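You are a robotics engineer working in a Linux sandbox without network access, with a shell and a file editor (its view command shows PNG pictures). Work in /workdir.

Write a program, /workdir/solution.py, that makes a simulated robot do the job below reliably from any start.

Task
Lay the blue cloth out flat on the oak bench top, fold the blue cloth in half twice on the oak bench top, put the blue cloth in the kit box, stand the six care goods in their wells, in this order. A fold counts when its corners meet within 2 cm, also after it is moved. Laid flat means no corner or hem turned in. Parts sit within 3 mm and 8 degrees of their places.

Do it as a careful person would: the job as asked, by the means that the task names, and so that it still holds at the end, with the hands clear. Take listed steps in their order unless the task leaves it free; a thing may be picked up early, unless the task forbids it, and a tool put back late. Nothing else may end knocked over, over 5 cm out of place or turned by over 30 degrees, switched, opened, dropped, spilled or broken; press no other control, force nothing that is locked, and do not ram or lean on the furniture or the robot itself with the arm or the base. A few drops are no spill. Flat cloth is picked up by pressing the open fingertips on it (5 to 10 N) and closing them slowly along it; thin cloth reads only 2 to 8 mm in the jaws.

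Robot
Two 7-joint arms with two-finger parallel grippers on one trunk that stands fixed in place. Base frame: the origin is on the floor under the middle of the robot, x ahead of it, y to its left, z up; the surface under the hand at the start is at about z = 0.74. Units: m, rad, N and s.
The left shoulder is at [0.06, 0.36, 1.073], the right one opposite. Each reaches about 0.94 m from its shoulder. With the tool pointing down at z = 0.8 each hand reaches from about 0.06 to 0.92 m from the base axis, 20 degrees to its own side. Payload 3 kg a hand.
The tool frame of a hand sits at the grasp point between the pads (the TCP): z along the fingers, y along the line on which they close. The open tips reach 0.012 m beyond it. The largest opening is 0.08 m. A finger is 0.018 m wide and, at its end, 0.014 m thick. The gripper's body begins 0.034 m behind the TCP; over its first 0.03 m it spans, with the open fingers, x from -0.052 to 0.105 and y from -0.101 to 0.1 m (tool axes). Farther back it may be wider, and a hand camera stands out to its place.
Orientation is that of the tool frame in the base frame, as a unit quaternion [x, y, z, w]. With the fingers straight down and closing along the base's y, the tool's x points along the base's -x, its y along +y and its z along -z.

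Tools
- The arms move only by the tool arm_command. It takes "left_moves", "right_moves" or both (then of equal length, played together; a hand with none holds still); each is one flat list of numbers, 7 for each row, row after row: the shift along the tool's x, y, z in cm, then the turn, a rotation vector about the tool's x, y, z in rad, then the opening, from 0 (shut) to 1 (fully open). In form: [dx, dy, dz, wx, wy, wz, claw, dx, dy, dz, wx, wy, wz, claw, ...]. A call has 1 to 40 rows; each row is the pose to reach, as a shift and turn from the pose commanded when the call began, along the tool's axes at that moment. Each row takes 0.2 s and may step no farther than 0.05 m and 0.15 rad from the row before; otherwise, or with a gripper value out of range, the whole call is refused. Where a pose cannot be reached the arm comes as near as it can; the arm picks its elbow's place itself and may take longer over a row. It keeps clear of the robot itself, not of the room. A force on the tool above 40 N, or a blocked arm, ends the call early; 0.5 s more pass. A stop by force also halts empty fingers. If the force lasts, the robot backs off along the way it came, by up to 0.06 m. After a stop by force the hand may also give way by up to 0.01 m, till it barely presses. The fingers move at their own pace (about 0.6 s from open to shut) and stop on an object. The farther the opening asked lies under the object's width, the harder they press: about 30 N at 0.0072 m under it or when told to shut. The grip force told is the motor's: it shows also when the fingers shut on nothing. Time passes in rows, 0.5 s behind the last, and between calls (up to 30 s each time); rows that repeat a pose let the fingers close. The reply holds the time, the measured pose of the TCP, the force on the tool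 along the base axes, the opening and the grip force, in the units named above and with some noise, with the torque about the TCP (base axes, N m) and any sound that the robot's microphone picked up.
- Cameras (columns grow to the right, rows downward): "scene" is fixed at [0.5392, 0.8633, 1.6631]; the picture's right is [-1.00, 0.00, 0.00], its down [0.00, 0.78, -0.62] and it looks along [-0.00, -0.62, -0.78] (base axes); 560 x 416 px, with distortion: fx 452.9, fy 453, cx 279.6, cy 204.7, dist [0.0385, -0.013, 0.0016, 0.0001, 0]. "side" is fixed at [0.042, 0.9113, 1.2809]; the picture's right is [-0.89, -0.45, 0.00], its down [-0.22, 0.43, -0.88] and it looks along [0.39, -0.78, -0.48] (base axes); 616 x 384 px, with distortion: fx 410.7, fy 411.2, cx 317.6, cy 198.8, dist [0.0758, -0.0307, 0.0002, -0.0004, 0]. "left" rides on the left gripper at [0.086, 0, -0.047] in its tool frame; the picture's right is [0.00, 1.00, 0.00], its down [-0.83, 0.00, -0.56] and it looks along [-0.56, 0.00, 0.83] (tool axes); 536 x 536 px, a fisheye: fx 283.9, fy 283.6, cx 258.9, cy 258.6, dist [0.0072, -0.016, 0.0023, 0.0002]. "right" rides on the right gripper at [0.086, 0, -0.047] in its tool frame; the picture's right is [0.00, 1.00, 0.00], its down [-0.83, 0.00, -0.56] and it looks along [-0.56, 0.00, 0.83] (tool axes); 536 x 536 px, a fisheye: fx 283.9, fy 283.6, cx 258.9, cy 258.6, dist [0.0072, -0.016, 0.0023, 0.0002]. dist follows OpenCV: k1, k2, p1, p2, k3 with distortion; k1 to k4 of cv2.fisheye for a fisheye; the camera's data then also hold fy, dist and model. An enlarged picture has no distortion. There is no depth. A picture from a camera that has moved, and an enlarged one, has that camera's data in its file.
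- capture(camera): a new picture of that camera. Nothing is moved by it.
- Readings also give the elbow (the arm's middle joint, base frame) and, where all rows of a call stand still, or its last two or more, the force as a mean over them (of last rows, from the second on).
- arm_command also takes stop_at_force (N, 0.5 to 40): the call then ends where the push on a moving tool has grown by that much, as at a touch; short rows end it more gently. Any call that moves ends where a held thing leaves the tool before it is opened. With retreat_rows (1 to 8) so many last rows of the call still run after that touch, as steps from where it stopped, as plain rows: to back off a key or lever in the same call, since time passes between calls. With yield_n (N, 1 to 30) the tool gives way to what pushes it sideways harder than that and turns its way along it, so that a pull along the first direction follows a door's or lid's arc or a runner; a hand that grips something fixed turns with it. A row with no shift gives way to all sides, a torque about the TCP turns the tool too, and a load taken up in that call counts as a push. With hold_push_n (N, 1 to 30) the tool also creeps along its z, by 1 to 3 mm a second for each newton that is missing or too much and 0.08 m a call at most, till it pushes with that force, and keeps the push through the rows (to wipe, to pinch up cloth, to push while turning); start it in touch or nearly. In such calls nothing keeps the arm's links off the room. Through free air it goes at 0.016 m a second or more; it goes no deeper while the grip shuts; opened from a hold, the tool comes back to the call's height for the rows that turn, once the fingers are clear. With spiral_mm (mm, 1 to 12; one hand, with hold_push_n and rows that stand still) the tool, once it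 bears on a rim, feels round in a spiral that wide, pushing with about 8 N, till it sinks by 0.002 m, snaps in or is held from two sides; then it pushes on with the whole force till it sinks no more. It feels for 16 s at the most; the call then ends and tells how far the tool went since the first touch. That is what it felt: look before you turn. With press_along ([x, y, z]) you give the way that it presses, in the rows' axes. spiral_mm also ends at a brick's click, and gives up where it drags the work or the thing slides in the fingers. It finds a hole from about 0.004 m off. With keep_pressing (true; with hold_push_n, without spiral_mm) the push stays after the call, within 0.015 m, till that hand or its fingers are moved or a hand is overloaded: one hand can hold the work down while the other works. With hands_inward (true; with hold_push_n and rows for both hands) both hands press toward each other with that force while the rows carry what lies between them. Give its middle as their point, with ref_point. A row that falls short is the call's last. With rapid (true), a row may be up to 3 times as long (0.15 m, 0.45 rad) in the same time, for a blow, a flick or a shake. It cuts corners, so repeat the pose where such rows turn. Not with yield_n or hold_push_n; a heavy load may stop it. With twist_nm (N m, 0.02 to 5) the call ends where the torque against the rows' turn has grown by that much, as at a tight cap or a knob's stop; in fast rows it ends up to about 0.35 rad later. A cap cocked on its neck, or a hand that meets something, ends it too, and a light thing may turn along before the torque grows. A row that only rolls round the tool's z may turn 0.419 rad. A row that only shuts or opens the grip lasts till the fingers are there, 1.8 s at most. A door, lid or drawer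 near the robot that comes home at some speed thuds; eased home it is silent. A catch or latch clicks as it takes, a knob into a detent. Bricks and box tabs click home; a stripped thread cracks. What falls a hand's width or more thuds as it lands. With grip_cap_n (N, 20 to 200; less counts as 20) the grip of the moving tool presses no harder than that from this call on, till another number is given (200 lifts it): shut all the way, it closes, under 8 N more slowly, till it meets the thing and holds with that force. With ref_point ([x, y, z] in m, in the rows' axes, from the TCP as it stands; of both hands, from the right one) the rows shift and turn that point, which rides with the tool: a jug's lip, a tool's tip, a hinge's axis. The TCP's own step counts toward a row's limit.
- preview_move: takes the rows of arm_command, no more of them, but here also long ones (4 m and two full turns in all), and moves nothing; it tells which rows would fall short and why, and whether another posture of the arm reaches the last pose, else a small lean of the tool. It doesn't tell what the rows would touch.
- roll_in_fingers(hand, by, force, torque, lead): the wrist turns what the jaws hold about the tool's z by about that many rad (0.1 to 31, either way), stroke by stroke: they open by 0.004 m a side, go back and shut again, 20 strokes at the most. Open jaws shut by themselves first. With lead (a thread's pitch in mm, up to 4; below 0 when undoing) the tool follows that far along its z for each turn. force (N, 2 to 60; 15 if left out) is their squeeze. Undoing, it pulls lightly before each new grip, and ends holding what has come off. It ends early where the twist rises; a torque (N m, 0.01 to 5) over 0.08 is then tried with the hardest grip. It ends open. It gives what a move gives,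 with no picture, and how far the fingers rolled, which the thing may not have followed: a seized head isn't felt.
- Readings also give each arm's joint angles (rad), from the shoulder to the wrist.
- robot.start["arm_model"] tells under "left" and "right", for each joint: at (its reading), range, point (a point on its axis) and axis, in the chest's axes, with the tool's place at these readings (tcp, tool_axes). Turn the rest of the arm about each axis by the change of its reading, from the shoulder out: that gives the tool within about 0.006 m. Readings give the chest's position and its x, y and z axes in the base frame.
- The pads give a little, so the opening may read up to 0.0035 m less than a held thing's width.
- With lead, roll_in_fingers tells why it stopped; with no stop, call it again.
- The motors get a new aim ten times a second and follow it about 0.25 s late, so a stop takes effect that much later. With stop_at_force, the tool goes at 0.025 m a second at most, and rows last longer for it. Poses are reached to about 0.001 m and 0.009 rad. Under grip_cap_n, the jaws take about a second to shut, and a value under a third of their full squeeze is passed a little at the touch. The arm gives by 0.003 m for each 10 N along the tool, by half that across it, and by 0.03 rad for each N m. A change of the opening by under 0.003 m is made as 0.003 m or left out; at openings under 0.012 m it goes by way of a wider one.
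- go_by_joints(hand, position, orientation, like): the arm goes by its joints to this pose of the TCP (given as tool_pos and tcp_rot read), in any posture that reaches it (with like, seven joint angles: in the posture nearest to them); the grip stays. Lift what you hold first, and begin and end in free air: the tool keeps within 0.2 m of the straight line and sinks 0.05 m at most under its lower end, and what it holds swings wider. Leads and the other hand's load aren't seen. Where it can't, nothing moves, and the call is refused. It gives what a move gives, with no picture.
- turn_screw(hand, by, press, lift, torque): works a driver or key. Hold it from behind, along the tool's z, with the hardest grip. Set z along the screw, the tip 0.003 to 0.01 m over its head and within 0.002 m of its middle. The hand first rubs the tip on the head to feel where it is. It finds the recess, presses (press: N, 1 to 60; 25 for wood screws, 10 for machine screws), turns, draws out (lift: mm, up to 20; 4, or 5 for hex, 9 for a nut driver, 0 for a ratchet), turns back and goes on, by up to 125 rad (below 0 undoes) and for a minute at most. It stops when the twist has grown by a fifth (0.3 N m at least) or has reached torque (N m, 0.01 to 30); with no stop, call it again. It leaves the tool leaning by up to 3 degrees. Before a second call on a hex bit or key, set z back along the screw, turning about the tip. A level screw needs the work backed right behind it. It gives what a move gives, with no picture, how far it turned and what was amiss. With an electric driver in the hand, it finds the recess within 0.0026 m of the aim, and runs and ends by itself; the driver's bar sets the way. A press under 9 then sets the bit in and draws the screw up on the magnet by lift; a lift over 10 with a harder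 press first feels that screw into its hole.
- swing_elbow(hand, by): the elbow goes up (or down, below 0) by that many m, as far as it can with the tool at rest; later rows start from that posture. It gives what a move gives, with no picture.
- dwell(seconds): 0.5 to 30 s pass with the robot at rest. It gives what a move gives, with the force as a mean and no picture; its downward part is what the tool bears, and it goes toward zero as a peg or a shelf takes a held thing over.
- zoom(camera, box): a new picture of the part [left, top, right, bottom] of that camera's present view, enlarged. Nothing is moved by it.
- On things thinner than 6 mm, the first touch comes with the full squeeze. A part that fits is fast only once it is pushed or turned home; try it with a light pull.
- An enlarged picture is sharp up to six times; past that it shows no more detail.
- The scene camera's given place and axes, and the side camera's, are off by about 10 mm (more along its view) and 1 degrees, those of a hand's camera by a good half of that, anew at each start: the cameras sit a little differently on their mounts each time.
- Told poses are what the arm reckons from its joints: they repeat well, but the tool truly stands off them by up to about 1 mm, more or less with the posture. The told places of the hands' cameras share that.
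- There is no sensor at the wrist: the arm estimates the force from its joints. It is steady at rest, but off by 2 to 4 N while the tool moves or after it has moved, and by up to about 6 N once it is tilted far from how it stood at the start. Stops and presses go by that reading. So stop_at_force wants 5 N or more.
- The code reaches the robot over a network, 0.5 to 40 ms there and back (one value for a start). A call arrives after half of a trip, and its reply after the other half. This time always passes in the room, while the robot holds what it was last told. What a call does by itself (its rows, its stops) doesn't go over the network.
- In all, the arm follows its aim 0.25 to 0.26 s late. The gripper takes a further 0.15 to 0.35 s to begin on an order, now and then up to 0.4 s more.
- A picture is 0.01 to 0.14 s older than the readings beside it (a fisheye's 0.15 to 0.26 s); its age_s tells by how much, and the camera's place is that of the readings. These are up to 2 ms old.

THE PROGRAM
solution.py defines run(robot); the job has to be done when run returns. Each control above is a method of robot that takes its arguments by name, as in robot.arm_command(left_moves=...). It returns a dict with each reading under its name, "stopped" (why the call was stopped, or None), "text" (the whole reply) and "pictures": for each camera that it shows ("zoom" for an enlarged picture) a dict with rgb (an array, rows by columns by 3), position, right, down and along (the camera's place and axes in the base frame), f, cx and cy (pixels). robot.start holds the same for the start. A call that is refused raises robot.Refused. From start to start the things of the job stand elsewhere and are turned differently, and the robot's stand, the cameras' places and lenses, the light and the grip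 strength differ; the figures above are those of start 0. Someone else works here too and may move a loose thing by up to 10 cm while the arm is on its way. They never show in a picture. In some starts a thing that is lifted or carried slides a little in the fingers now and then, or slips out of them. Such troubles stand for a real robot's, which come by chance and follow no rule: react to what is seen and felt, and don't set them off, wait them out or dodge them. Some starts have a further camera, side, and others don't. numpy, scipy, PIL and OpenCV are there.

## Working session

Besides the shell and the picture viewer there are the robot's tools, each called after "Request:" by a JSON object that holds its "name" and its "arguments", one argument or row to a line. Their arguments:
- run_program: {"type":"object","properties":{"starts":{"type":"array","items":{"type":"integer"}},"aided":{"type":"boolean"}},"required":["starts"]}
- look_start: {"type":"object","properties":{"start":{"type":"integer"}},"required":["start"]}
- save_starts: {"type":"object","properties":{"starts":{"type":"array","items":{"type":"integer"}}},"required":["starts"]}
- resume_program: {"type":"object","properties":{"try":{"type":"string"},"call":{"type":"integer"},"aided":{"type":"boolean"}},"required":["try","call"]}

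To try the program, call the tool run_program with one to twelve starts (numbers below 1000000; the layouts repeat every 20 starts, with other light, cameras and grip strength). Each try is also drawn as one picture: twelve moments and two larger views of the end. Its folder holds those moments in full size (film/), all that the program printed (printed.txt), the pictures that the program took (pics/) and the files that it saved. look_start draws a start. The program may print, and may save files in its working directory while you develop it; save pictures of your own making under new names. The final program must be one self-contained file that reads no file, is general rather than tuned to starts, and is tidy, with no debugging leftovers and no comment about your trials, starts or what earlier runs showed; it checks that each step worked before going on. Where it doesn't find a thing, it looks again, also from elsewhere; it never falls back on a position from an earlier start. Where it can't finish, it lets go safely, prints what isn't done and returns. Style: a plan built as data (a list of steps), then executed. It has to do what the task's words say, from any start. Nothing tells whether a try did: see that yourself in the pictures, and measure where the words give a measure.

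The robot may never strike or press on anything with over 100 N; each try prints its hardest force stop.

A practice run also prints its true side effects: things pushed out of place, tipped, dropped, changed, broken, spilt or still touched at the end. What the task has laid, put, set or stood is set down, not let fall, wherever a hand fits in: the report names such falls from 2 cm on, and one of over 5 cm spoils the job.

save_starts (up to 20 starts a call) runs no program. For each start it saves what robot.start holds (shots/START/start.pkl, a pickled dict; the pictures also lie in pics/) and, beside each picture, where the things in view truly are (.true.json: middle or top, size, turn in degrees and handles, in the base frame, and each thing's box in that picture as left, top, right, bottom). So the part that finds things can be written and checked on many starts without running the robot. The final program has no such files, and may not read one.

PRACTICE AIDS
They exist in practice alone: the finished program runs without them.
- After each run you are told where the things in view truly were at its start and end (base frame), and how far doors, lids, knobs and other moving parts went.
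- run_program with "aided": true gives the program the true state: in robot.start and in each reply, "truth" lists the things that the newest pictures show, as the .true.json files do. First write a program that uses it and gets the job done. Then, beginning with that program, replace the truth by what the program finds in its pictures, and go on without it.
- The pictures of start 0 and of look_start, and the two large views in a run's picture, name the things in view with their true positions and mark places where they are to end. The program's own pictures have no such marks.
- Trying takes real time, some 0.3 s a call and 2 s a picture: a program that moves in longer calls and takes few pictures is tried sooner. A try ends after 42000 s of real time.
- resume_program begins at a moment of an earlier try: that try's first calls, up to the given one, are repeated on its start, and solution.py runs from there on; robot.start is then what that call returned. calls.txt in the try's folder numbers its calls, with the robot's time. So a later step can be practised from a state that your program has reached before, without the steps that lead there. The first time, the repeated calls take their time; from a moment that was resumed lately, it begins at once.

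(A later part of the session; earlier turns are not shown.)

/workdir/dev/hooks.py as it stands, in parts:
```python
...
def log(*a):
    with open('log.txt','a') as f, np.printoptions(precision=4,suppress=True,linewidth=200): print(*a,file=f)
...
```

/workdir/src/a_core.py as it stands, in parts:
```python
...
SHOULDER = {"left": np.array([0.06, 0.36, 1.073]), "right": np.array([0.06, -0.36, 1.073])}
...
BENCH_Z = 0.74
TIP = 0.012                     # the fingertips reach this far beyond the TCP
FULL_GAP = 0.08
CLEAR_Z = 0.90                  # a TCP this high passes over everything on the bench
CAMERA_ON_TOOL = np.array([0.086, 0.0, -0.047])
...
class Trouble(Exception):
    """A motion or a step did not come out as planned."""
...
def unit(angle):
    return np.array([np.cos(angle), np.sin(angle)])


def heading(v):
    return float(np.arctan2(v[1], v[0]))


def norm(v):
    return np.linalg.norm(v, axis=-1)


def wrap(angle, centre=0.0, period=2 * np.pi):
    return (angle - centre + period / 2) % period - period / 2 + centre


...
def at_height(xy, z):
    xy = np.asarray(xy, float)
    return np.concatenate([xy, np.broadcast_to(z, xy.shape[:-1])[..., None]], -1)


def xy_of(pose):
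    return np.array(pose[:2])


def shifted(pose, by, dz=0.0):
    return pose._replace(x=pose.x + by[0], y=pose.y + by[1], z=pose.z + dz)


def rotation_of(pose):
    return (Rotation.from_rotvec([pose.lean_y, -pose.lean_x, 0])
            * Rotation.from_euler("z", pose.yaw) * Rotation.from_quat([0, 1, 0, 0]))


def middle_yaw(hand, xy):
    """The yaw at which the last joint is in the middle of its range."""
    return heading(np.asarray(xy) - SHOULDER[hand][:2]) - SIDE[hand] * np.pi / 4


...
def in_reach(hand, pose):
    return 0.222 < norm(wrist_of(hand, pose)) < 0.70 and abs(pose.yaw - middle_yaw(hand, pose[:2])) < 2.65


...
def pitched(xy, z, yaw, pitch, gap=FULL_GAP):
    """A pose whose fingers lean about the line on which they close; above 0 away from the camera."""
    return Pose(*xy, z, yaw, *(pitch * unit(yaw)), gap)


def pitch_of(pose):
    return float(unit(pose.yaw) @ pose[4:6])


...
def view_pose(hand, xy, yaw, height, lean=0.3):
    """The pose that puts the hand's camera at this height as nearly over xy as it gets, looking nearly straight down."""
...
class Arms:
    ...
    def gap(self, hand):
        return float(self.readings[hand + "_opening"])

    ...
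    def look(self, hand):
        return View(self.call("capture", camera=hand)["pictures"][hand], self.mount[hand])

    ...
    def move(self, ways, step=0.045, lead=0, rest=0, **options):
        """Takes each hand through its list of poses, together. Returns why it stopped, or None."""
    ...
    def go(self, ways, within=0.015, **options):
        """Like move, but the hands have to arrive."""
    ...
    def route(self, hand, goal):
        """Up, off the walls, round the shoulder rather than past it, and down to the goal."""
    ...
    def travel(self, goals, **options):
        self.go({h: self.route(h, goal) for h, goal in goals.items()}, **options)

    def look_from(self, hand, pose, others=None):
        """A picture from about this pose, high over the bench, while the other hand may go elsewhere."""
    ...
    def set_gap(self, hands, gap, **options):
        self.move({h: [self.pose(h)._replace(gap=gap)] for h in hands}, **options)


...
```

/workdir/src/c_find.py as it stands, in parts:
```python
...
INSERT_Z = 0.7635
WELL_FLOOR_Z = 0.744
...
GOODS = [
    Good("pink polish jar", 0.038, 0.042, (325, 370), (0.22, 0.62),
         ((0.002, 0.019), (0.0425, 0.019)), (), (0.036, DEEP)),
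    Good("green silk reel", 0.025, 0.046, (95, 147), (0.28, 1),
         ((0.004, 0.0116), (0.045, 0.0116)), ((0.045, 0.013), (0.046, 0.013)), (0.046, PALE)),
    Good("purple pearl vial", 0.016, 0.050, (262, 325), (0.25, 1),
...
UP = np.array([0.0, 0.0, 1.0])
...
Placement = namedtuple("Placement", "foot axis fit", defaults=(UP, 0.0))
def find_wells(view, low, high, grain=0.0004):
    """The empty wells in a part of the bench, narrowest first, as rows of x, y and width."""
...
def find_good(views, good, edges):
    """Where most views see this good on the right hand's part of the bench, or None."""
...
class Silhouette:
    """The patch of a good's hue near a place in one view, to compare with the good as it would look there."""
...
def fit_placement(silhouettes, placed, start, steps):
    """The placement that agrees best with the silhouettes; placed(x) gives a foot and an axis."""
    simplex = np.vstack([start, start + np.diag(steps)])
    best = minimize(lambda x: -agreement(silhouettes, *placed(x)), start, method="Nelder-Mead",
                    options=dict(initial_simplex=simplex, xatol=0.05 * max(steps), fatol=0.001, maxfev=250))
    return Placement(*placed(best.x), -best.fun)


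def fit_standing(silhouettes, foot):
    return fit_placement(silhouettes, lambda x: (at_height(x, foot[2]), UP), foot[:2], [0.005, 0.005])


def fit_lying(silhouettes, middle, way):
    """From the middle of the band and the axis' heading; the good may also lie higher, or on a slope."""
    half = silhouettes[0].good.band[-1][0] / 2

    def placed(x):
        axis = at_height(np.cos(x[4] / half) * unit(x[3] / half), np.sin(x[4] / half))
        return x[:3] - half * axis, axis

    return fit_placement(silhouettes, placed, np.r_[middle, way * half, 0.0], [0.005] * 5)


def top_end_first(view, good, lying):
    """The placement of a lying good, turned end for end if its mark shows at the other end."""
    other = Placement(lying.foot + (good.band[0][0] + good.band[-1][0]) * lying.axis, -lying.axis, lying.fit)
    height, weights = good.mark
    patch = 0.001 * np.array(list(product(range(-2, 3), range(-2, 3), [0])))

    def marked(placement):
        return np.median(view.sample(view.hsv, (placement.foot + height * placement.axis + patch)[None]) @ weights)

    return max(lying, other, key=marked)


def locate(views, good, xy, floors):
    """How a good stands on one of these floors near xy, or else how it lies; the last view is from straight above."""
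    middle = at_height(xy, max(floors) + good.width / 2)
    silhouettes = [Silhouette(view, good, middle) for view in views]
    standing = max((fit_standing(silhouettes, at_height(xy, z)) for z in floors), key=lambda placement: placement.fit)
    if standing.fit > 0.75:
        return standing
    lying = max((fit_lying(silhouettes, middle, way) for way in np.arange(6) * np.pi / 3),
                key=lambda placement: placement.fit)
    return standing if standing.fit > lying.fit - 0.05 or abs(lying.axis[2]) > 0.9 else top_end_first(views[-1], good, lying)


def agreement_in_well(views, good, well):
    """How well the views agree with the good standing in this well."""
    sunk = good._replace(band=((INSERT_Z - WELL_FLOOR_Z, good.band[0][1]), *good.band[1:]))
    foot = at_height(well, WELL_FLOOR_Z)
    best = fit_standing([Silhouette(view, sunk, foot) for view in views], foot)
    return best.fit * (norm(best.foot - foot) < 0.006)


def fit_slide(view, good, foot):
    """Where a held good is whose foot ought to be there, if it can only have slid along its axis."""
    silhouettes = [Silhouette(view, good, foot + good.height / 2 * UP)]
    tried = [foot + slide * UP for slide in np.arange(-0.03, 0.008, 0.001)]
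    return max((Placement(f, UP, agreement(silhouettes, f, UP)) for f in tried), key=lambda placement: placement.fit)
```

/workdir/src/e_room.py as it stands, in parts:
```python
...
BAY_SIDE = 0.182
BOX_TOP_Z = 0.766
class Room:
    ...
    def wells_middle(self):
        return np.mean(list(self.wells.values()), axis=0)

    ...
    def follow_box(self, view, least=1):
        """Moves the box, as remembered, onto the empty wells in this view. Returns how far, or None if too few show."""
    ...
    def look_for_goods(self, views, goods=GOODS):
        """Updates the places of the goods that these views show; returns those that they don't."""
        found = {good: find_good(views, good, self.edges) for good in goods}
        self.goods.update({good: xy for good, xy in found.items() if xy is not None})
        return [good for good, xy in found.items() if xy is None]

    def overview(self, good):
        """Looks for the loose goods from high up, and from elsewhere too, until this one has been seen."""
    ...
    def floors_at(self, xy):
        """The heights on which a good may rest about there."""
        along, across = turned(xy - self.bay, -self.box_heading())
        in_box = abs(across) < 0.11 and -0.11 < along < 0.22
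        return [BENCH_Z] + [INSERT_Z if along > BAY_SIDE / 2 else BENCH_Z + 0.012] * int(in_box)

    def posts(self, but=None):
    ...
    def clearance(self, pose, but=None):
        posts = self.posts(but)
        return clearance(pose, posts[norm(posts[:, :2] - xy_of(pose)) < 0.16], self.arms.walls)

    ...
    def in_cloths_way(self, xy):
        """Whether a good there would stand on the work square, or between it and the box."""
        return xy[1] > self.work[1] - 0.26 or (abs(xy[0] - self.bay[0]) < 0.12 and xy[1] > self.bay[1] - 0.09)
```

```bash
cd /workdir && python3 - <<'E'
p='src/c_find.py'; s=open(p).read()
a=s.index('def fit_lying'); b=s.index('def top_end_first')
s=s[:a]+'''def fit_lying(silhouettes, middle, way):
    """From a guess at the middle of the band and at the heading of the axis."""
    half = silhouettes[0].good.band[-1][0] / 2

    def placed(x):
        axis = at_height(unit(x[3] / half), 0.0)
        return x[:3] - half * axis, axis

    return fit_placement(silhouettes, placed, np.r_[middle, way * half], [0.005] * 4)


'''+s[b:]
a=s.index('def agreement_in_well'); b=s.index('def fit_slide')
s=s[:a]+s[b:]
s=s.replace('''    return standing if standing.fit > lying.fit - 0.05 or abs(lying.axis[2]) > 0.9 else top_end_first(views[-1], good, lying)
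''','''    return standing if standing.fit > lying.fit - 0.05 else top_end_first(views[-1], good, lying)
''')
s=s.replace('''middle = at_height(xy, max(floors) + good.width / 2)''','''middle = at_height(xy, np.mean(floors) + good.width / 2)''')
s=s.replace('''def fit_standing(''','''def stands(placement):
    return placement.axis[2] > 0.5


def middle_of_good(good, placement):
    return placement.foot + good.height / 2 * placement.axis


def fit_standing(''')
open(p,'w').write(s)
p='src/e_room.py'; s=open(p).read()
s=s.replace('''        in_box = abs(across) < 0.11 and -0.11 < along < 0.22
        return [BENCH_Z] + [INSERT_Z if along > BAY_SIDE / 2 else BENCH_Z + 0.012] * int(in_box)
''','''        if abs(across) > 0.10 or not -0.10 < along < 0.21:
            return [BENCH_Z]
        return [WELL_FLOOR_Z, INSERT_Z if along > BAY_SIDE / 2 else BENCH_Z + 0.012]
''')
open(p,'w').write(s)
E
cat > src/f_goods.py <<'E'

# ---------------------------------------------------------------- handling the goods

HOVER_Z = 0.88
PITCHES = (0, -0.1, -0.2, -0.32, -0.45, -0.56, 0.15, 0.3, 0.45, 0.56)
YAWS = np.arange(-2.5, 2.51, 0.2)       # from the middle of the wrist's range

# span: of the good between the fingers; height: of the TCP over the floor; across: from the yaw to a lying good's axis
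Hold = namedtuple("Hold", "good span height pitch across", defaults=(None,))


def standing_holds(good):
    """On the body, yet high enough for the fingertips to clear the box."""
    return [Hold(good, good.width, max(0.035, good.height - 0.030) + 0.007 * abs(pitch), pitch) for pitch in PITCHES]


def lying_holds(good):
    """By the sides, or by the ends."""
    return [Hold(good, good.height if quarter % 2 else good.width, max(good.width / 2, 0.0145) + 0.004 * abs(pitch),
                 pitch, quarter * np.pi / 2) for quarter, pitch in product(range(4), (0, -0.2, 0.2, -0.4))]


def raising_holds(good):
    """A slanting hold on a lying good, and the same hold once the good stands: the hand leans as far as it can."""
    height = min(good.width / 2 + 0.009, 0.025)
    lying = np.arctan2(0.034, 0.052) + np.arcsin((height - 0.0015) / np.hypot(0.034, 0.052))
    upright = np.pi / 2 - lying - 0.05
    from_foot = max(0.105 * np.sin(upright) - 0.034 * np.cos(upright) + 0.003, 0.035)
    return Hold(good, good.width, height, -lying, 0.0), Hold(good, good.width, from_foot, upright)


def pose_for(hold, xy, floor, yaw):
    yaw = wrap(yaw, middle_yaw("right", xy))
    return pitched(xy, floor + hold.height, yaw, hold.pitch, min(hold.span + 0.016, FULL_GAP))


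class Goods:
    """Picks the care goods up with the right hand and sets them down again."""

    def __init__(self, arms, room):
        self.arms, self.room = arms, room
        self.hold = None            # how the last good was gripped

    def best_pose(self, options, xy, floor):
        """Of these holds and yaws at xy, the roomiest and plainest: its pose, the hold and the room."""
        middle, posts = middle_yaw("right", xy), self.room.posts(but=options[0][0].good)
        posts = posts[(norm(posts[:, :2] - xy) < 0.16) & (np.abs(posts[:, 3] - floor) > 0.001)]
        rated = []
        for hold, yaw in options:
            pose = pose_for(hold, xy, floor, yaw)
            if all(in_reach("right", pose._replace(z=z)) for z in (pose.z, CLEAR_Z)):
                free = clearance(pose, posts, self.arms.walls)
                cost = 0.012 * abs(hold.pitch) + 0.001 * abs(pose.yaw - middle + 0.6) + 0.2 * hold.span
                rated.append((min(free, 0.012) - cost - (free < 0.001), pose, hold, free))
        if not rated:
            raise Trouble(f"no pose reaches the {options[0][0].good.name}")
        return max(rated, key=lambda option: option[0])[1:]

    def any_yaw(self, holds, xy, floor):
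        return self.best_pose(list(product(holds, middle_yaw("right", xy) + YAWS)), xy, floor)

    def sight_pose(self, pose):
        """A hovering pose, as the given one is turned, with the camera as nearly over it as can be."""
        hover = pose._replace(z=HOVER_Z)
        ahead = 0.13 * np.tan(max(pitch_of(pose) - 0.1, 0.0))
        offset = rotation_of(hover).apply(CAMERA_ON_TOOL)[:2] + ahead * unit(pose.yaw)
        for share in (1.0, 0.7, 0.4):
            moved = shifted(hover, -share * offset)
            if in_reach("right", moved) and clearance(moved, self.room.bystanders, self.arms.walls) > 0.015:
                return moved
        return hover

    def find(self, good):
        """Looks at the good from close by, aslant and from above, and tells how it stands or lies."""
        arms, room = self.arms, self.room
        for _ in range(3):
            room.overview(good)
            pose, *_ = self.any_yaw(standing_holds(good), room.goods[good], max(room.floors_at(room.goods[good])))
            arms.travel({"right": pose._replace(z=CLEAR_Z)}, rest=1)
            aslant = arms.look("right")
            if room.look_for_goods([aslant], [good]) or norm(room.goods[good] - xy_of(pose)) > 0.03:
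                continue
            arms.go({"right": [self.sight_pose(shifted(pose, room.goods[good] - xy_of(pose)))]}, rest=1)
            placement = locate([aslant, arms.look("right")], good, room.goods[good], room.floors_at(room.goods[good]))
            found(good,placement)
            if placement.fit > 0.3:
                room.goods[good] = middle_of_good(good, placement)[:2]
                return placement
        raise Trouble(f"the {good.name} was not where it had been seen")

    def hover_over(self, good, placement, pose):
        """Brings the open fingers just over the good; returns the pose, moved to where the good is seen from there."""
        arms = self.arms
        over = placement.foot[2] + (good.height if stands(placement) else good.width / 2) + TIP + 0.014
        arms.go({"right": arms.route("right", pose._replace(z=over))[int(arms.pose("right").z < CLEAR_Z):]}, rest=1)
        silhouettes = [Silhouette(arms.look("right"), good, middle_of_good(good, placement))]
        seen = fit_level(silhouettes, placement)
        found(good,seen)
        if seen.fit < 0.6 * placement.fit or norm(seen.foot - placement.foot) > 0.01:
            raise Trouble(f"the {good.name} was not where it had been seen")
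        return shifted(pose, (seen.foot - placement.foot)[:2] * 0.7)

    def grip(self, placement, pose, hold):
        arms = self.arms
        pose = self.hover_over(hold.good, placement, pose)
        if stands(placement):
            arms.go({"right": [pose]}, step=0.012, rest=1)
        elif self.lower(pose, arms.pose("right").z) > 0.006:
            raise Trouble(f"the fingers do not fit round the {hold.good.name}")
        else:
            arms.move({"right": [pose._replace(z=max(pose.z, arms.pose("right").z + 0.001))]})
        arms.set_gap(["right"], 0.0)
        self.hold = hold
        self.check_hold()
        arms.go({"right": [arms.pose("right")._replace(z=CLEAR_Z)]}, step=0.03)
        self.check_hold()

    def pick(self, good, placement):
        """Picks the good up as it stands or lies."""
        middle = middle_of_good(good, placement)
        if stands(placement):
            pose, hold, free = self.any_yaw(standing_holds(good), middle[:2], placement.foot[2])
        else:
            floor = middle[2] - good.width / 2 if len(self.room.floors_at(middle[:2])) > 1 else BENCH_Z
            options = [(hold, heading(placement.axis) - hold.across) for hold in lying_holds(good)]
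            pose, hold, free = self.best_pose(options, middle[:2], floor)
        log('pick',good.name,np.array(pose[2:6]),hold[1:],'free',free)
        if free < (0.001 if stands(placement) else -0.004):
            raise Trouble(f"there is no room round the {good.name}")
        self.grip(placement, pose, hold)

    def is_holding(self):
        arms = self.arms
        return self.hold and arms.asked_gap["right"] == 0 and -0.007 < arms.gap("right") - self.hold.span < 0.004

    def check_hold(self):
        if not self.is_holding():
            raise Trouble(f"the {self.hold.good.name} is not in the fingers")

    def lower(self, pose, from_z):
        """Lowers the hand towards the pose until something touches; returns how high above the pose that was."""
        arms = self.arms
        arms.go({"right": [pose._replace(z=from_z)]}, rest=1)
        arms.go({"right": [pose._replace(z=from_z)]})
        arms.move({"right": [pose._replace(z=pose.z - 0.001)]}, step=0.0025, rest=1, stop_at_force=6)
        return arms.pose("right").z - pose.z

    def release(self):
        arms, hold = self.arms, self.hold
        pose = arms.pose("right")._replace(gap=min(hold.span + 0.016, FULL_GAP))
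        if self.room.clearance(pose, but=hold.good) < 0.003:
            pose = pose._replace(gap=hold.span + 0.009)
        arms.set_gap(["right"], pose.gap)
        arms.go({"right": [pose._replace(z=pose.z + 0.04)]}, step=0.015)
        arms.go({"right": [pose._replace(z=CLEAR_Z)]})
        self.room.goods[hold.good] = xy_of(pose)

    def set_down(self, pose):
        """Carries the held good there, lowers it onto the bench and lets go."""
        pose = pose._replace(z=pose.z - 0.002, gap=0.0)
        self.arms.travel({"right": pose._replace(z=CLEAR_Z)})
        self.check_hold()
        self.lower(pose, pose.z + 0.03)
        self.check_hold()
        self.release()

    def set_aside(self):
        """Sets the held good down beside the box, out of the cloth's way."""
        room = self.room
        spots = np.array(list(product(np.arange(room.edges[0] + 0.05, room.edges[1] - 0.12, 0.01),
                                      np.arange(room.edges[2] + 0.13, room.bay[1] + 0.02, 0.01))))
        xy = self.freest(spots[norm(spots - room.bay) > 0.15])
        self.set_down(self.any_yaw([self.hold], xy, BENCH_Z)[0])

    def freest(self, spots):
        """Of these spots, one in easy reach and with room round it."""
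        room = self.room
        spots = spots[np.abs(norm(spots - SHOULDER["right"][:2]) - 0.55) < 0.19]
        posts = room.posts(but=self.hold.good)
        free = (norm(spots[:, None] - posts[:, :2]) - posts[:, 2] + 0.04 * (posts[:, 3] <= BOX_TOP_Z)).min(1)
        return spots[np.argmax(np.minimum(free, 0.10) + 0.3 * np.minimum(spots[:, 0] - room.edges[0], 0.10)
                               + 0.1 * np.minimum(norm(spots - room.bay), 0.22)
                               - 0.02 * norm(spots - room.wells[self.hold.good]))]

    def open_spot(self):
        """A free spot where the cloth was worked, and the heading from the shoulder to it."""
        xy = self.freest(self.room.work + np.array(list(product(np.arange(-0.06, 0.13, 0.03), (-0.06, 0, 0.06)))))
        return xy, heading(xy - SHOULDER["right"][:2])

    def raise_up(self, good, placement):
        """Stands a fallen good up; if it does not lie right for that, only lays it down so that it does."""
        lying, upright = raising_holds(good)
        xy = (placement.foot + upright.height * placement.axis)[:2]
        pose = pose_for(lying, xy, BENCH_Z, heading(placement.axis))
        outward = unit(heading(xy - SHOULDER["right"][:2]))
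        if (all(in_reach("right", pose._replace(z=z)) for z in (pose.z, CLEAR_Z))
                and placement.axis[:2] @ outward < -0.5 and self.room.clearance(pose, but=good) > 0.001):
            log('RAISE',np.array(pose))
            self.grip(placement, pose, lying)
            self.hold = upright
            xy, way = self.open_spot()
            self.set_down(self.best_pose([(upright, way + turn) for turn in (0, -0.4, 0.4)], xy, BENCH_Z)[0])
        else:
            log('LAYOUT')
            self.pick(good, placement)
            xy, way = self.open_spot()
            options = [(self.hold, way + np.pi + turn - self.hold.across) for turn in (-0.3, -0.6)]
            self.set_down(self.best_pose(options, xy, BENCH_Z)[0])

    def aim_at_well(self, good):
        """Looks at the well and at the good in the fingers; returns the pose that seats the good."""
        arms, room = self.arms, self.room
        for attempt in range(4):
            pose = self.any_yaw([self.hold], room.wells[good], WELL_FLOOR_Z)[0]._replace(gap=0.0)
            arms.travel({"right": self.sight_pose(pose)._replace(z=CLEAR_Z + 0.08 * (attempt % 2))}, rest=1)
            self.check_hold()
            view, foot = arms.look("right"), arms.pose("right")[:3] - self.hold.height * UP
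            moved, held = room.follow_box(view), fit_slide(view, good, foot)
            log('well',good.name,moved,np.array(pose[3:6]),'slide',(held.foot-foot)[2]*1000,'fit',held.fit)
            if held.fit < 0.55:
                raise Trouble(f"the {good.name} has shifted in the fingers")
            if moved is not None and moved < 0.01 and attempt % 2 == 0:
                return shifted(pose, room.wells[good] - xy_of(pose), max(foot[2] - held.foot[2] - 0.003, 0.0))
        raise Trouble(f"the well of the {good.name} is not to be seen")

    def seat(self, good):
        """Stands the held good in its well."""
        arms = self.arms
        pose = self.aim_at_well(good)
        if self.room.clearance(pose._replace(gap=good.width + 0.009), but=good) < 0.0005:
            raise Trouble(f"there is no room round the well of the {good.name}")
        arms.go({"right": [pose._replace(z=CLEAR_Z)]})
        short = self.lower(pose._replace(z=pose.z - 0.001), pose.z + INSERT_Z - WELL_FLOOR_Z + 0.025)
        self.check_hold()
        if short > 0.010:
            down = rotation_of(arms.pose("right")).inv().apply(-UP)
            arms.move({"right": [arms.pose("right")]}, rest=1, hold_push_n=10, spiral_mm=4,
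                      press_along=[float(v) for v in down])
            short = arms.pose("right").z - pose.z
        log('seat',good.name,'short',short*1000,'off',(xy_of(arms.pose('right'))-xy_of(pose))*1000)
        if short > 0.012:
            raise Trouble(f"the {good.name} did not go into its well")
        self.release()
        self.room.seated.add(good)

    def clear_away(self, good):
        """Sets the good aside if it is in the cloth's way."""
        room = self.room
        if good not in room.goods or self.hold and self.hold.good == good:
            room.overview(good)
        if room.in_cloths_way(room.goods[good]):
            self.pick(good, self.find(good))
            self.set_aside()

    def stand_in_well(self, good):
        room = self.room
        for _ in range(5):
            if good in room.seated:
                return
            placement = self.find(good)
            if not stands(placement):
                self.raise_up(good, placement)
            elif norm(room.goods[good] - room.wells[good]) < 0.007:
                room.seated.add(good)
            else:
                self.pick(good, placement)
                return self.seat(good)
        raise Trouble(f"the {good.name} does not stay upright")

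    def check_all(self):
        """Looks into the box once more, from two sides: no well may be empty and no good elsewhere."""
        room = self.room
        middle = room.wells_middle()
        views = [self.arms.look_from("right", view_pose("right", middle + [shift, 0], 0.0, 0.28)) for shift in (0, -0.14)]
        empty = find_wells(views[0], middle - 0.12, middle + 0.12)[:, :2]
        for good in GOODS:
            xy = find_good(views, good, room.edges)
            log('check',good.name,None if xy is None else np.round((xy-room.wells[good])*1000),len(empty))
            if (norm(empty - room.wells[good]) < 0.01).any() or xy is not None and norm(xy - room.wells[good]) > 0.03:
                room.seated.discard(good)
        if len(room.seated) < len(GOODS):
            raise Trouble("not every good stands in its well")

    def let_go(self):
        """Rises, and sets a held good down on the bench: beside the box, else wherever the hand is."""
        arms = self.arms
        arms.move({"right": [arms.pose("right")._replace(z=max(arms.pose("right").z, CLEAR_Z))]}, step=0.03)
        if self.is_holding():
            with suppress(Trouble):
                self.set_aside()
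        if self.is_holding():
            self.lower(arms.pose("right")._replace(z=BENCH_Z + self.hold.height), CLEAR_Z)
            self.release()

E
python3 - <<'E'
p='/workdir/src/c_find.py'; s=open(p).read()
a=s.index('def fit_standing'); b=s.index('def fit_lying')
s=s[:a]+'''def fit_level(silhouettes, guess):
    """The placement, shifted on its floor."""
    return fit_placement(silhouettes, lambda x: (at_height(x, guess.foot[2]), guess.axis), guess.foot[:2], [0.005] * 2)


'''+s[b:]
s=s.replace('fit_standing(silhouettes, at_height(xy, z))','fit_level(silhouettes, Placement(at_height(xy, z)))')
open(p,'w').write(s)
E
```

```text
(no output)
```

```bash
cd /workdir; ls; wc -l src/*.py dev/*.py; cat build.sh
```

```text
build.sh
cam.py
dev
kin.py
lg.sh
mock.py
mounts6.pkl
off.py
pics
queue.txt
runs
sh2.py
sheet.py
shots
solution.py
src
src_037
src_old
start0
sumstarts.py
t1.py
t10.py
t11.py
t12.py
t13.py
t14.py
t15.py
t16.py
t17.py
t18.py
t19.py
t2.py
t20.py
t21.py
t22.py
t23.py
t24.py
t25.py
t3.py
t4.py
t5.py
t6.py
t7.py
t8.py
t9.py
v
   356 src/a_core.py
    63 src/b_bench.py
   207 src/c_find.py
   109 src/d_shape.py
   161 src/e_room.py
   294 src/f_goods.py
   361 src/g_cloth.py
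    57 src/h_plan.py
    19 dev/e1.py
     7 dev/e10.py
    16 dev/e11.py
    52 dev/e12.py
    16 dev/e2.py
    64 dev/e3.py
    42 dev/e4.py
    18 dev/e5.py
    22 dev/e6.py
    43 dev/e7.py
    25 dev/e8.py
    68 dev/e9.py
    76 dev/fold.py
    24 dev/full.py
    19 dev/goods_test.py
    40 dev/hooks.py
   120 dev/lib.py
    22 dev/res.py
  2301 total
#!/bin/sh
cd /workdir; F=""; for n in "$@"; do F="$F dev/$n.py"; done; cat src/[a-y]*.py dev/hooks.py $F > solution.py; python3 -c "import solution"
```

```bash
cd /workdir; cat src/a_core.py
```

```text
"""Spread a cloth, fold it twice, put it in the kit box and stand six care goods in their wells."""
from collections import Counter, namedtuple
from contextlib import suppress
from functools import partial
from itertools import combinations, permutations, product

import cv2
import numpy as np
from scipy.optimize import least_squares, minimize
from scipy.spatial.transform import Rotation

HANDS = ("left", "right")
SHOULDER = {"left": np.array([0.06, 0.36, 1.073]), "right": np.array([0.06, -0.36, 1.073])}
SIDE = {"left": 1, "right": -1}
BENCH_Z = 0.74
TIP = 0.012                     # the fingertips reach this far beyond the TCP
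FULL_GAP = 0.08
CLEAR_Z = 0.90                  # a TCP this high passes over everything on the bench
CAMERA_ON_TOOL = np.array([0.086, 0.0, -0.047])

# yaw: the way the hand's camera faces; lean: the way the fingers point (rad); gap: jaw opening
Pose = namedtuple("Pose", "x y z yaw lean_x lean_y gap", defaults=(0.0, 0.0, 0.0, FULL_GAP))


class Trouble(Exception):
    """A motion or a step did not come out as planned."""


# ---------------------------------------------------------------- geometry

def unit(angle):
    return np.array([np.cos(angle), np.sin(angle)])


def heading(v):
    return float(np.arctan2(v[1], v[0]))


def norm(v):
    return np.linalg.norm(v, axis=-1)


def wrap(angle, centre=0.0, period=2 * np.pi):
    return (angle - centre + period / 2) % period - period / 2 + centre


def turned(v, angle):
    return np.asarray(v) @ np.array([unit(angle), unit(angle + np.pi / 2)])


def at_height(xy, z):
    xy = np.asarray(xy, float)
    return np.concatenate([xy, np.broadcast_to(z, xy.shape[:-1])[..., None]], -1)


def xy_of(pose):
    return np.array(pose[:2])


def shifted(pose, by, dz=0.0):
    return pose._replace(x=pose.x + by[0], y=pose.y + by[1], z=pose.z + dz)


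def rotation_of(pose):
    return (Rotation.from_rotvec([pose.lean_y, -pose.lean_x, 0])
            * Rotation.from_euler("z", pose.yaw) * Rotation.from_quat([0, 1, 0, 0]))


def middle_yaw(hand, xy):
    """The yaw at which the last joint is in the middle of its range."""
    return heading(np.asarray(xy) - SHOULDER[hand][:2]) - SIDE[hand] * np.pi / 4


def wrist_of(hand, pose):
    """From the shoulder to the wrist, with the elbow up."""
    along = rotation_of(pose).apply([0, 0, 1])
    flange = np.array(pose[:3]) - 0.21 * along - SHOULDER[hand]
    outward = at_height(unit(heading(flange)), 0.0)
    outward -= along * (outward @ along)
    return flange - 0.088 * outward / norm(outward)


def in_reach(hand, pose):
    return 0.222 < norm(wrist_of(hand, pose)) < 0.70 and abs(pose.yaw - middle_yaw(hand, pose[:2])) < 2.65


def within_reach(hand, pose):
    """The pose, leant towards or away from the shoulder as little as it takes to reach it."""
    outward = unit(heading(xy_of(pose) - SHOULDER[hand][:2]))
    for lean in sorted(np.arange(-0.7, 0.9, 0.05), key=abs):
        leant = pose._replace(lean_x=pose.lean_x + lean * outward[0], lean_y=pose.lean_y + lean * outward[1])
        if 0.235 < norm(wrist_of(hand, leant)) < 0.69:
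            return leant
    return pose


def arm_balls(hand, pose):
    """Balls that cover a hand and its forearm, as rows of x, y, z and radius."""
    on_tool = np.array([(0, y, -0.065, 0.04) for y in np.linspace(-0.07, 0.07, 5)]
                       + [(x, 0, -0.055, 0.027) for x in (-0.028, 0.05, 0.085)]
                       + [(0, 0, z, 0.055) for z in (-0.13, -0.17, -0.21, -0.25)])
    wrist = wrist_of(hand, pose)
    sag = np.sqrt(max(0.365 ** 2 - norm(wrist / 2) ** 2, 0.0))
    forearm = SHOULDER[hand] + np.linspace(wrist, 0.45 * wrist + [0, 0, sag], 8)
    return np.vstack([np.c_[rotation_of(pose).apply(on_tool[:, :3]) + pose[:3], on_tool[:, 3]],
                      at_height(forearm, 0.075)])


def room_between(a, b):
    """The least room between two sets of balls."""
    return (norm(a[:, None, :3] - b[:, :3]) - a[:, 3:] - b[:, 3]).min()


def pitched(xy, z, yaw, pitch, gap=FULL_GAP):
    """A pose whose fingers lean about the line on which they close; above 0 away from the camera."""
    return Pose(*xy, z, yaw, *(pitch * unit(yaw)), gap)


def pitch_of(pose):
    return float(unit(pose.yaw) @ pose[4:6])


def hand_points(pose):
    """Points over the underside of a hand: fingers, body and camera."""
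    fingers = [(x, side * (pose.gap / 2 + t * thick), z) for x in (-0.009, 0.009) for side in (-1, 1)
               for t in (0, 0.5, 1) for z, thick in ((TIP, 0.014), (-0.008, 0.014), (-0.022, 0.026))]
    body = list(product(np.linspace(-0.033, 0.033, 5), np.linspace(-0.103, 0.103, 14), [-0.034]))
    stalks = list(product([-0.052, 0.066, 0.085, 0.105], [-0.025, 0, 0.025], [-0.034]))
    wrist = [(*(0.06 * unit(a)), -0.12) for a in np.arange(8) * np.pi / 4]
    return rotation_of(pose).apply(fingers + body + stalks + wrist) + pose[:3]


def clearance(pose, posts, walls):
    """The least room between a hand and the walls or upright posts (rows of x, y, radius, top)."""
    points = hand_points(pose)
    room = np.maximum(norm(points[:, None, :2] - posts[:, :2]) - posts[:, 2], points[:, 2:] - posts[:, 3])
    return min(room.min(initial=1.0), walls[0] - points[:, 0].max(), points[:, 1].min() - walls[1],
               points[:, 2].min(where=np.arange(len(points)) >= 36, initial=1.0) - BENCH_Z)


def view_pose(hand, xy, yaw, height, lean=0.3):
    """The pose that puts the hand's camera at this height as nearly over xy as it gets, looking nearly straight down."""
    pose = pitched((0, 0), 0, yaw, -lean)
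    x, y, z = at_height(xy, BENCH_Z + height) - rotation_of(pose).apply(CAMERA_ON_TOOL)
    pose = pose._replace(x=x, y=y, z=z)
    outward = unit(heading(xy_of(pose) - SHOULDER[hand][:2]))
    nearby = (shifted(pose, by * outward) for by in sorted(np.arange(-0.4, 0.2, 0.01), key=abs))
    return next((near for near in nearby if 0.25 < norm(wrist_of(hand, near)) < 0.67), pose)


# ---------------------------------------------------------------- cameras

OAK = np.array([190.0, 155.0, 110.0])


def balanced(rgb):
    """The picture, smoothed a little and scaled so that the bench top has its usual colour."""
    image = cv2.GaussianBlur(np.asarray(rgb, np.float32), (0, 0), 0.7)
    r, g, b = np.moveaxis(image, -1, 0)
    oak = (r > 50) & (r > g) & (g > 1.08 * b) & (r > 1.25 * b)
    gain = OAK / np.median(image[oak], axis=0) if oak.sum() > 500 else 1.0
    return (image * gain).astype(np.float32)


def warmth(colour):
    """About 0.26 on oak, near 0 on grey things, below 0 on blue ones."""
    return (colour[..., 0] - colour[..., 2]) / (colour[..., 0] + colour[..., 2] + 10)


def largest_blob(mask):
    _, labels, stats, _ = cv2.connectedComponentsWithStats(mask.astype(np.uint8))
    return labels == 1 + np.argmax(stats[1:, cv2.CC_STAT_AREA]) if len(stats) > 1 else labels > 0


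def outlines(mask, low, grain):
    """The outer outlines of a plan's mask, as places, with their areas."""
    found = cv2.findContours(mask.astype(np.uint8), cv2.RETR_EXTERNAL, cv2.CHAIN_APPROX_NONE)[0]
    return [(c[:, 0, ::-1] * grain + low, cv2.contourArea(c) * grain ** 2) for c in found]


class View:
    """A picture of a hand's fisheye camera, with the means to go between pixels and places."""

    def __init__(self, picture, mount=np.zeros(6)):
        self.picture = picture
        self.colour = balanced(picture["rgb"])
        self.hsv = cv2.cvtColor(self.colour, cv2.COLOR_RGB2HSV)
        self.focal = np.array([picture["f"], picture.get("fy", picture["f"])])
        self.centre = np.array([picture["cx"], picture["cy"]])
        self.lens = np.r_[picture["dist"][::-1], 1.0]
        self.remount(mount)

    def remount(self, mount):
        """Corrects the told camera place by a shift and a turn, both in the camera's axes."""
        told = np.array([self.picture[k] for k in ("right", "down", "along")], float).T
        self.origin = np.array(self.picture["position"], float) + told @ mount[:3]
        self.axes = told @ Rotation.from_rotvec(mount[3:]).as_matrix()

    def pixels(self, points):
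        d = (np.asarray(points, float) - self.origin) @ self.axes
        r = np.maximum(norm(d[..., :2]), 1e-9)
        angle = np.minimum(np.arctan2(r, d[..., 2]), 1.5)
        bent = angle * np.polyval(self.lens, angle ** 2)
        return self.centre + self.focal * d[..., :2] * (bent / r)[..., None]

    def rays(self, pixels):
        d = (np.asarray(pixels, float) - self.centre) / self.focal
        bent = np.maximum(norm(d), 1e-9)
        angle = bent
        for _ in range(5):
            angle = bent / np.polyval(self.lens, angle ** 2)
        return at_height(d * (np.sin(angle) / bent)[..., None], np.cos(angle)) @ self.axes.T

    def places(self, pixels, z):
        """Where the rays of these pixels meet the level plane at height z."""
        rays = self.rays(pixels)
        return self.origin[:2] + rays[..., :2] * (z - self.origin[2]) / np.minimum(rays[..., 2:], -1e-3)

    def sample(self, image, points):
        """The values of an image-sized array at a two-dimensional array of points."""
        uv = self.pixels(points).astype(np.float32)
        return cv2.remap(image, uv[..., 0], uv[..., 1], cv2.INTER_LINEAR)

    def plan(self, low, high, z, grain):
        """The level plane at height z seen from above: cell [i, j] lies at low + grain * (i, j)."""
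        grid = np.meshgrid(*(np.arange(a, b, grain) for a, b in zip(low, high)), indexing="ij")
        return self.sample(self.colour, at_height(np.stack(grid, -1), z))


# ---------------------------------------------------------------- arms

class Arms:
    """Moves the hands through poses given in the base frame and keeps the latest readings."""

    def __init__(self, robot):
        self.robot = robot
        self.readings = dict(robot.start)
        self.asked_gap = {h: FULL_GAP if self.gap(h) > FULL_GAP / 2 else 0.0 for h in HANDS}
        self.mount = {h: np.zeros(6) for h in HANDS}
        self.walls = (np.inf, -np.inf)          # x of the wall ahead, y of the wall on the right

    def call(self, control, **arguments):
        try:
            reply = getattr(self.robot, control)(**arguments)
        except self.robot.Refused as refusal:
            raise Trouble(f"{control} was refused: {refusal}")
        self.readings.update(reply)
        return reply

    def gap(self, hand):
        return float(self.readings[hand + "_opening"])

    def force(self, hand):
        return np.array(self.readings[hand + "_force"], float)

    def pose(self, hand):
        position = self.readings[hand + "_tool_pos"]
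        rotation = Rotation.from_quat(self.readings[hand + "_tcp_rot"])
        along = rotation.apply([0, 0, 1])
        lean = unit(heading(along)) * np.arctan2(norm(along[:2]), -along[2])
        upright = Rotation.from_rotvec([-lean[1], lean[0], 0]) * rotation
        yaw = wrap(heading(upright.apply([-1, 0, 0])), middle_yaw(hand, position[:2]))
        return Pose(*position, yaw, *lean, self.asked_gap[hand])

    def span(self):
        return norm(xy_of(self.pose("left")) - xy_of(self.pose("right")))

    def look(self, hand):
        return View(self.call("capture", camera=hand)["pictures"][hand], self.mount[hand])

    def rows(self, hand, poses):
        now = self.pose(hand)
        back = rotation_of(now).inv()
        return [round(float(v), 5) for p in poses
                for v in (*back.apply(np.subtract(p[:3], now[:3])) * 100,
                          *(back * rotation_of(p)).as_rotvec(), np.clip(p.gap / FULL_GAP, 0, 1))]

    def move(self, ways, step=0.045, lead=0, rest=0, **options):
        """Takes each hand through its list of poses, together. Returns why it stopped, or None."""
        last = {h: self.pose(h) for h in ways}
        paths = {h: [last[h]] * lead for h in ways}
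        for i in range(max(map(len, ways.values()))):
            goal = {h: way[min(i, len(way) - 1)] for h, way in ways.items()}
            change = {h: np.subtract(goal[h], last[h]) for h in ways}
            count = int(np.ceil(max(max(norm(c[:3]) / step, norm(c[3:6]) / 0.13) for c in change.values())))
            if count == 0 and (i == 0 or any(c[6] for c in change.values())):
                count = 1
            for h in ways:
                paths[h] += [Pose(*(last[h] + change[h] * (k + 1) / count))._replace(gap=goal[h].gap)
                             for k in range(count)]
            last = goal
        paths = {h: path + path[-1:] * rest for h, path in paths.items()}
        for i in range(0, max(map(len, paths.values())), 40):
            part = {h: path[i:i + 40] for h, path in paths.items()}
            reply = self.call("arm_command", **{h + "_moves": self.rows(h, part[h]) for h in ways}, **options)
            self.asked_gap.update({h: part[h][-1].gap for h in ways})
            if reply["stopped"]:
                return reply["stopped"]
        return None

    def go(self, ways, within=0.015, **options):
        """Like move, but the hands have to arrive."""
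        stopped = self.move(ways, **options)
        if stopped:
            raise Trouble(f"stopped on the way: {stopped}")
        for hand, way in ways.items():
            miss = np.subtract(self.pose(hand), way[-1])
            if norm(miss[:3]) > within or norm(miss[3:6]) > 10 * within:
                raise Trouble(f"the {hand} hand fell short")

    def route(self, hand, goal):
        """Up, off the walls, round the shoulder rather than past it, and down to the goal."""
        def inside(pose):
            return pose._replace(x=min(pose.x, self.walls[0] - 0.14), y=max(pose.y, self.walls[1] + 0.14))

        start, end = (p._replace(z=max(p.z, CLEAR_Z)) for p in (self.pose(hand), goal))
        half = Pose(*np.add(inside(start), inside(end)) / 2)._replace(gap=goal.gap)
        out = [xy_of(p) - SHOULDER[hand][:2] for p in (half, start, end)]
        detour = max(0.0, min(0.36, (norm(out[1]) + norm(out[2])) / 2) - norm(out[0]))
        return [start, inside(start), shifted(half, unit(heading(out[0])) * detour), inside(end), end, goal]

    def travel(self, goals, **options):
        self.go({h: self.route(h, goal) for h, goal in goals.items()}, **options)

    def look_from(self, hand, pose, others=None):
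        """A picture from about this pose, high over the bench, while the other hand may go elsewhere."""
        goals = {**(others or {}), hand: pose}
        self.travel(goals, within=0.06, rest=1)
        view = self.look(hand)
        for moved in goals:
            self.unwind(moved)
        return view

    def part_hands(self):
        """Moves the hands up and away from each other, as far as they will go."""
        across = unit(heading(xy_of(self.pose("left")) - xy_of(self.pose("right")))) + [0, 1]
        for hand in HANDS * 2:
            self.move({hand: [shifted(self.pose(hand), 0.02 * SIDE[hand] * across, 0.03)]})

    def unwind(self, hand):
        """Brings an elbow that has strayed sideways back over the line from the shoulder to the hand, if that is high up."""
        joints, pose = self.readings[hand + "_joint angles"], self.pose(hand)
        outward = heading(xy_of(pose) - SHOULDER[hand][:2])
        if abs(joints[2]) > 0.45 and pose.z > CLEAR_Z + 0.03:
            like = [-SIDE[hand] * outward, joints[1], 0, joints[3], 0, joints[5], SIDE[hand] * (pose.yaw - outward)]
            with suppress(Trouble):
                self.call("go_by_joints", hand=hand, position=[float(v) for v in pose[:3]],
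                          orientation=rotation_of(pose).as_quat().tolist(), like=[float(v) for v in like])

    def set_gap(self, hands, gap, **options):
        self.move({h: [self.pose(h)._replace(gap=gap)] for h in hands}, **options)


def parked(hand):
    return Pose(0.56, 0.38 * SIDE[hand], 1.02)
```

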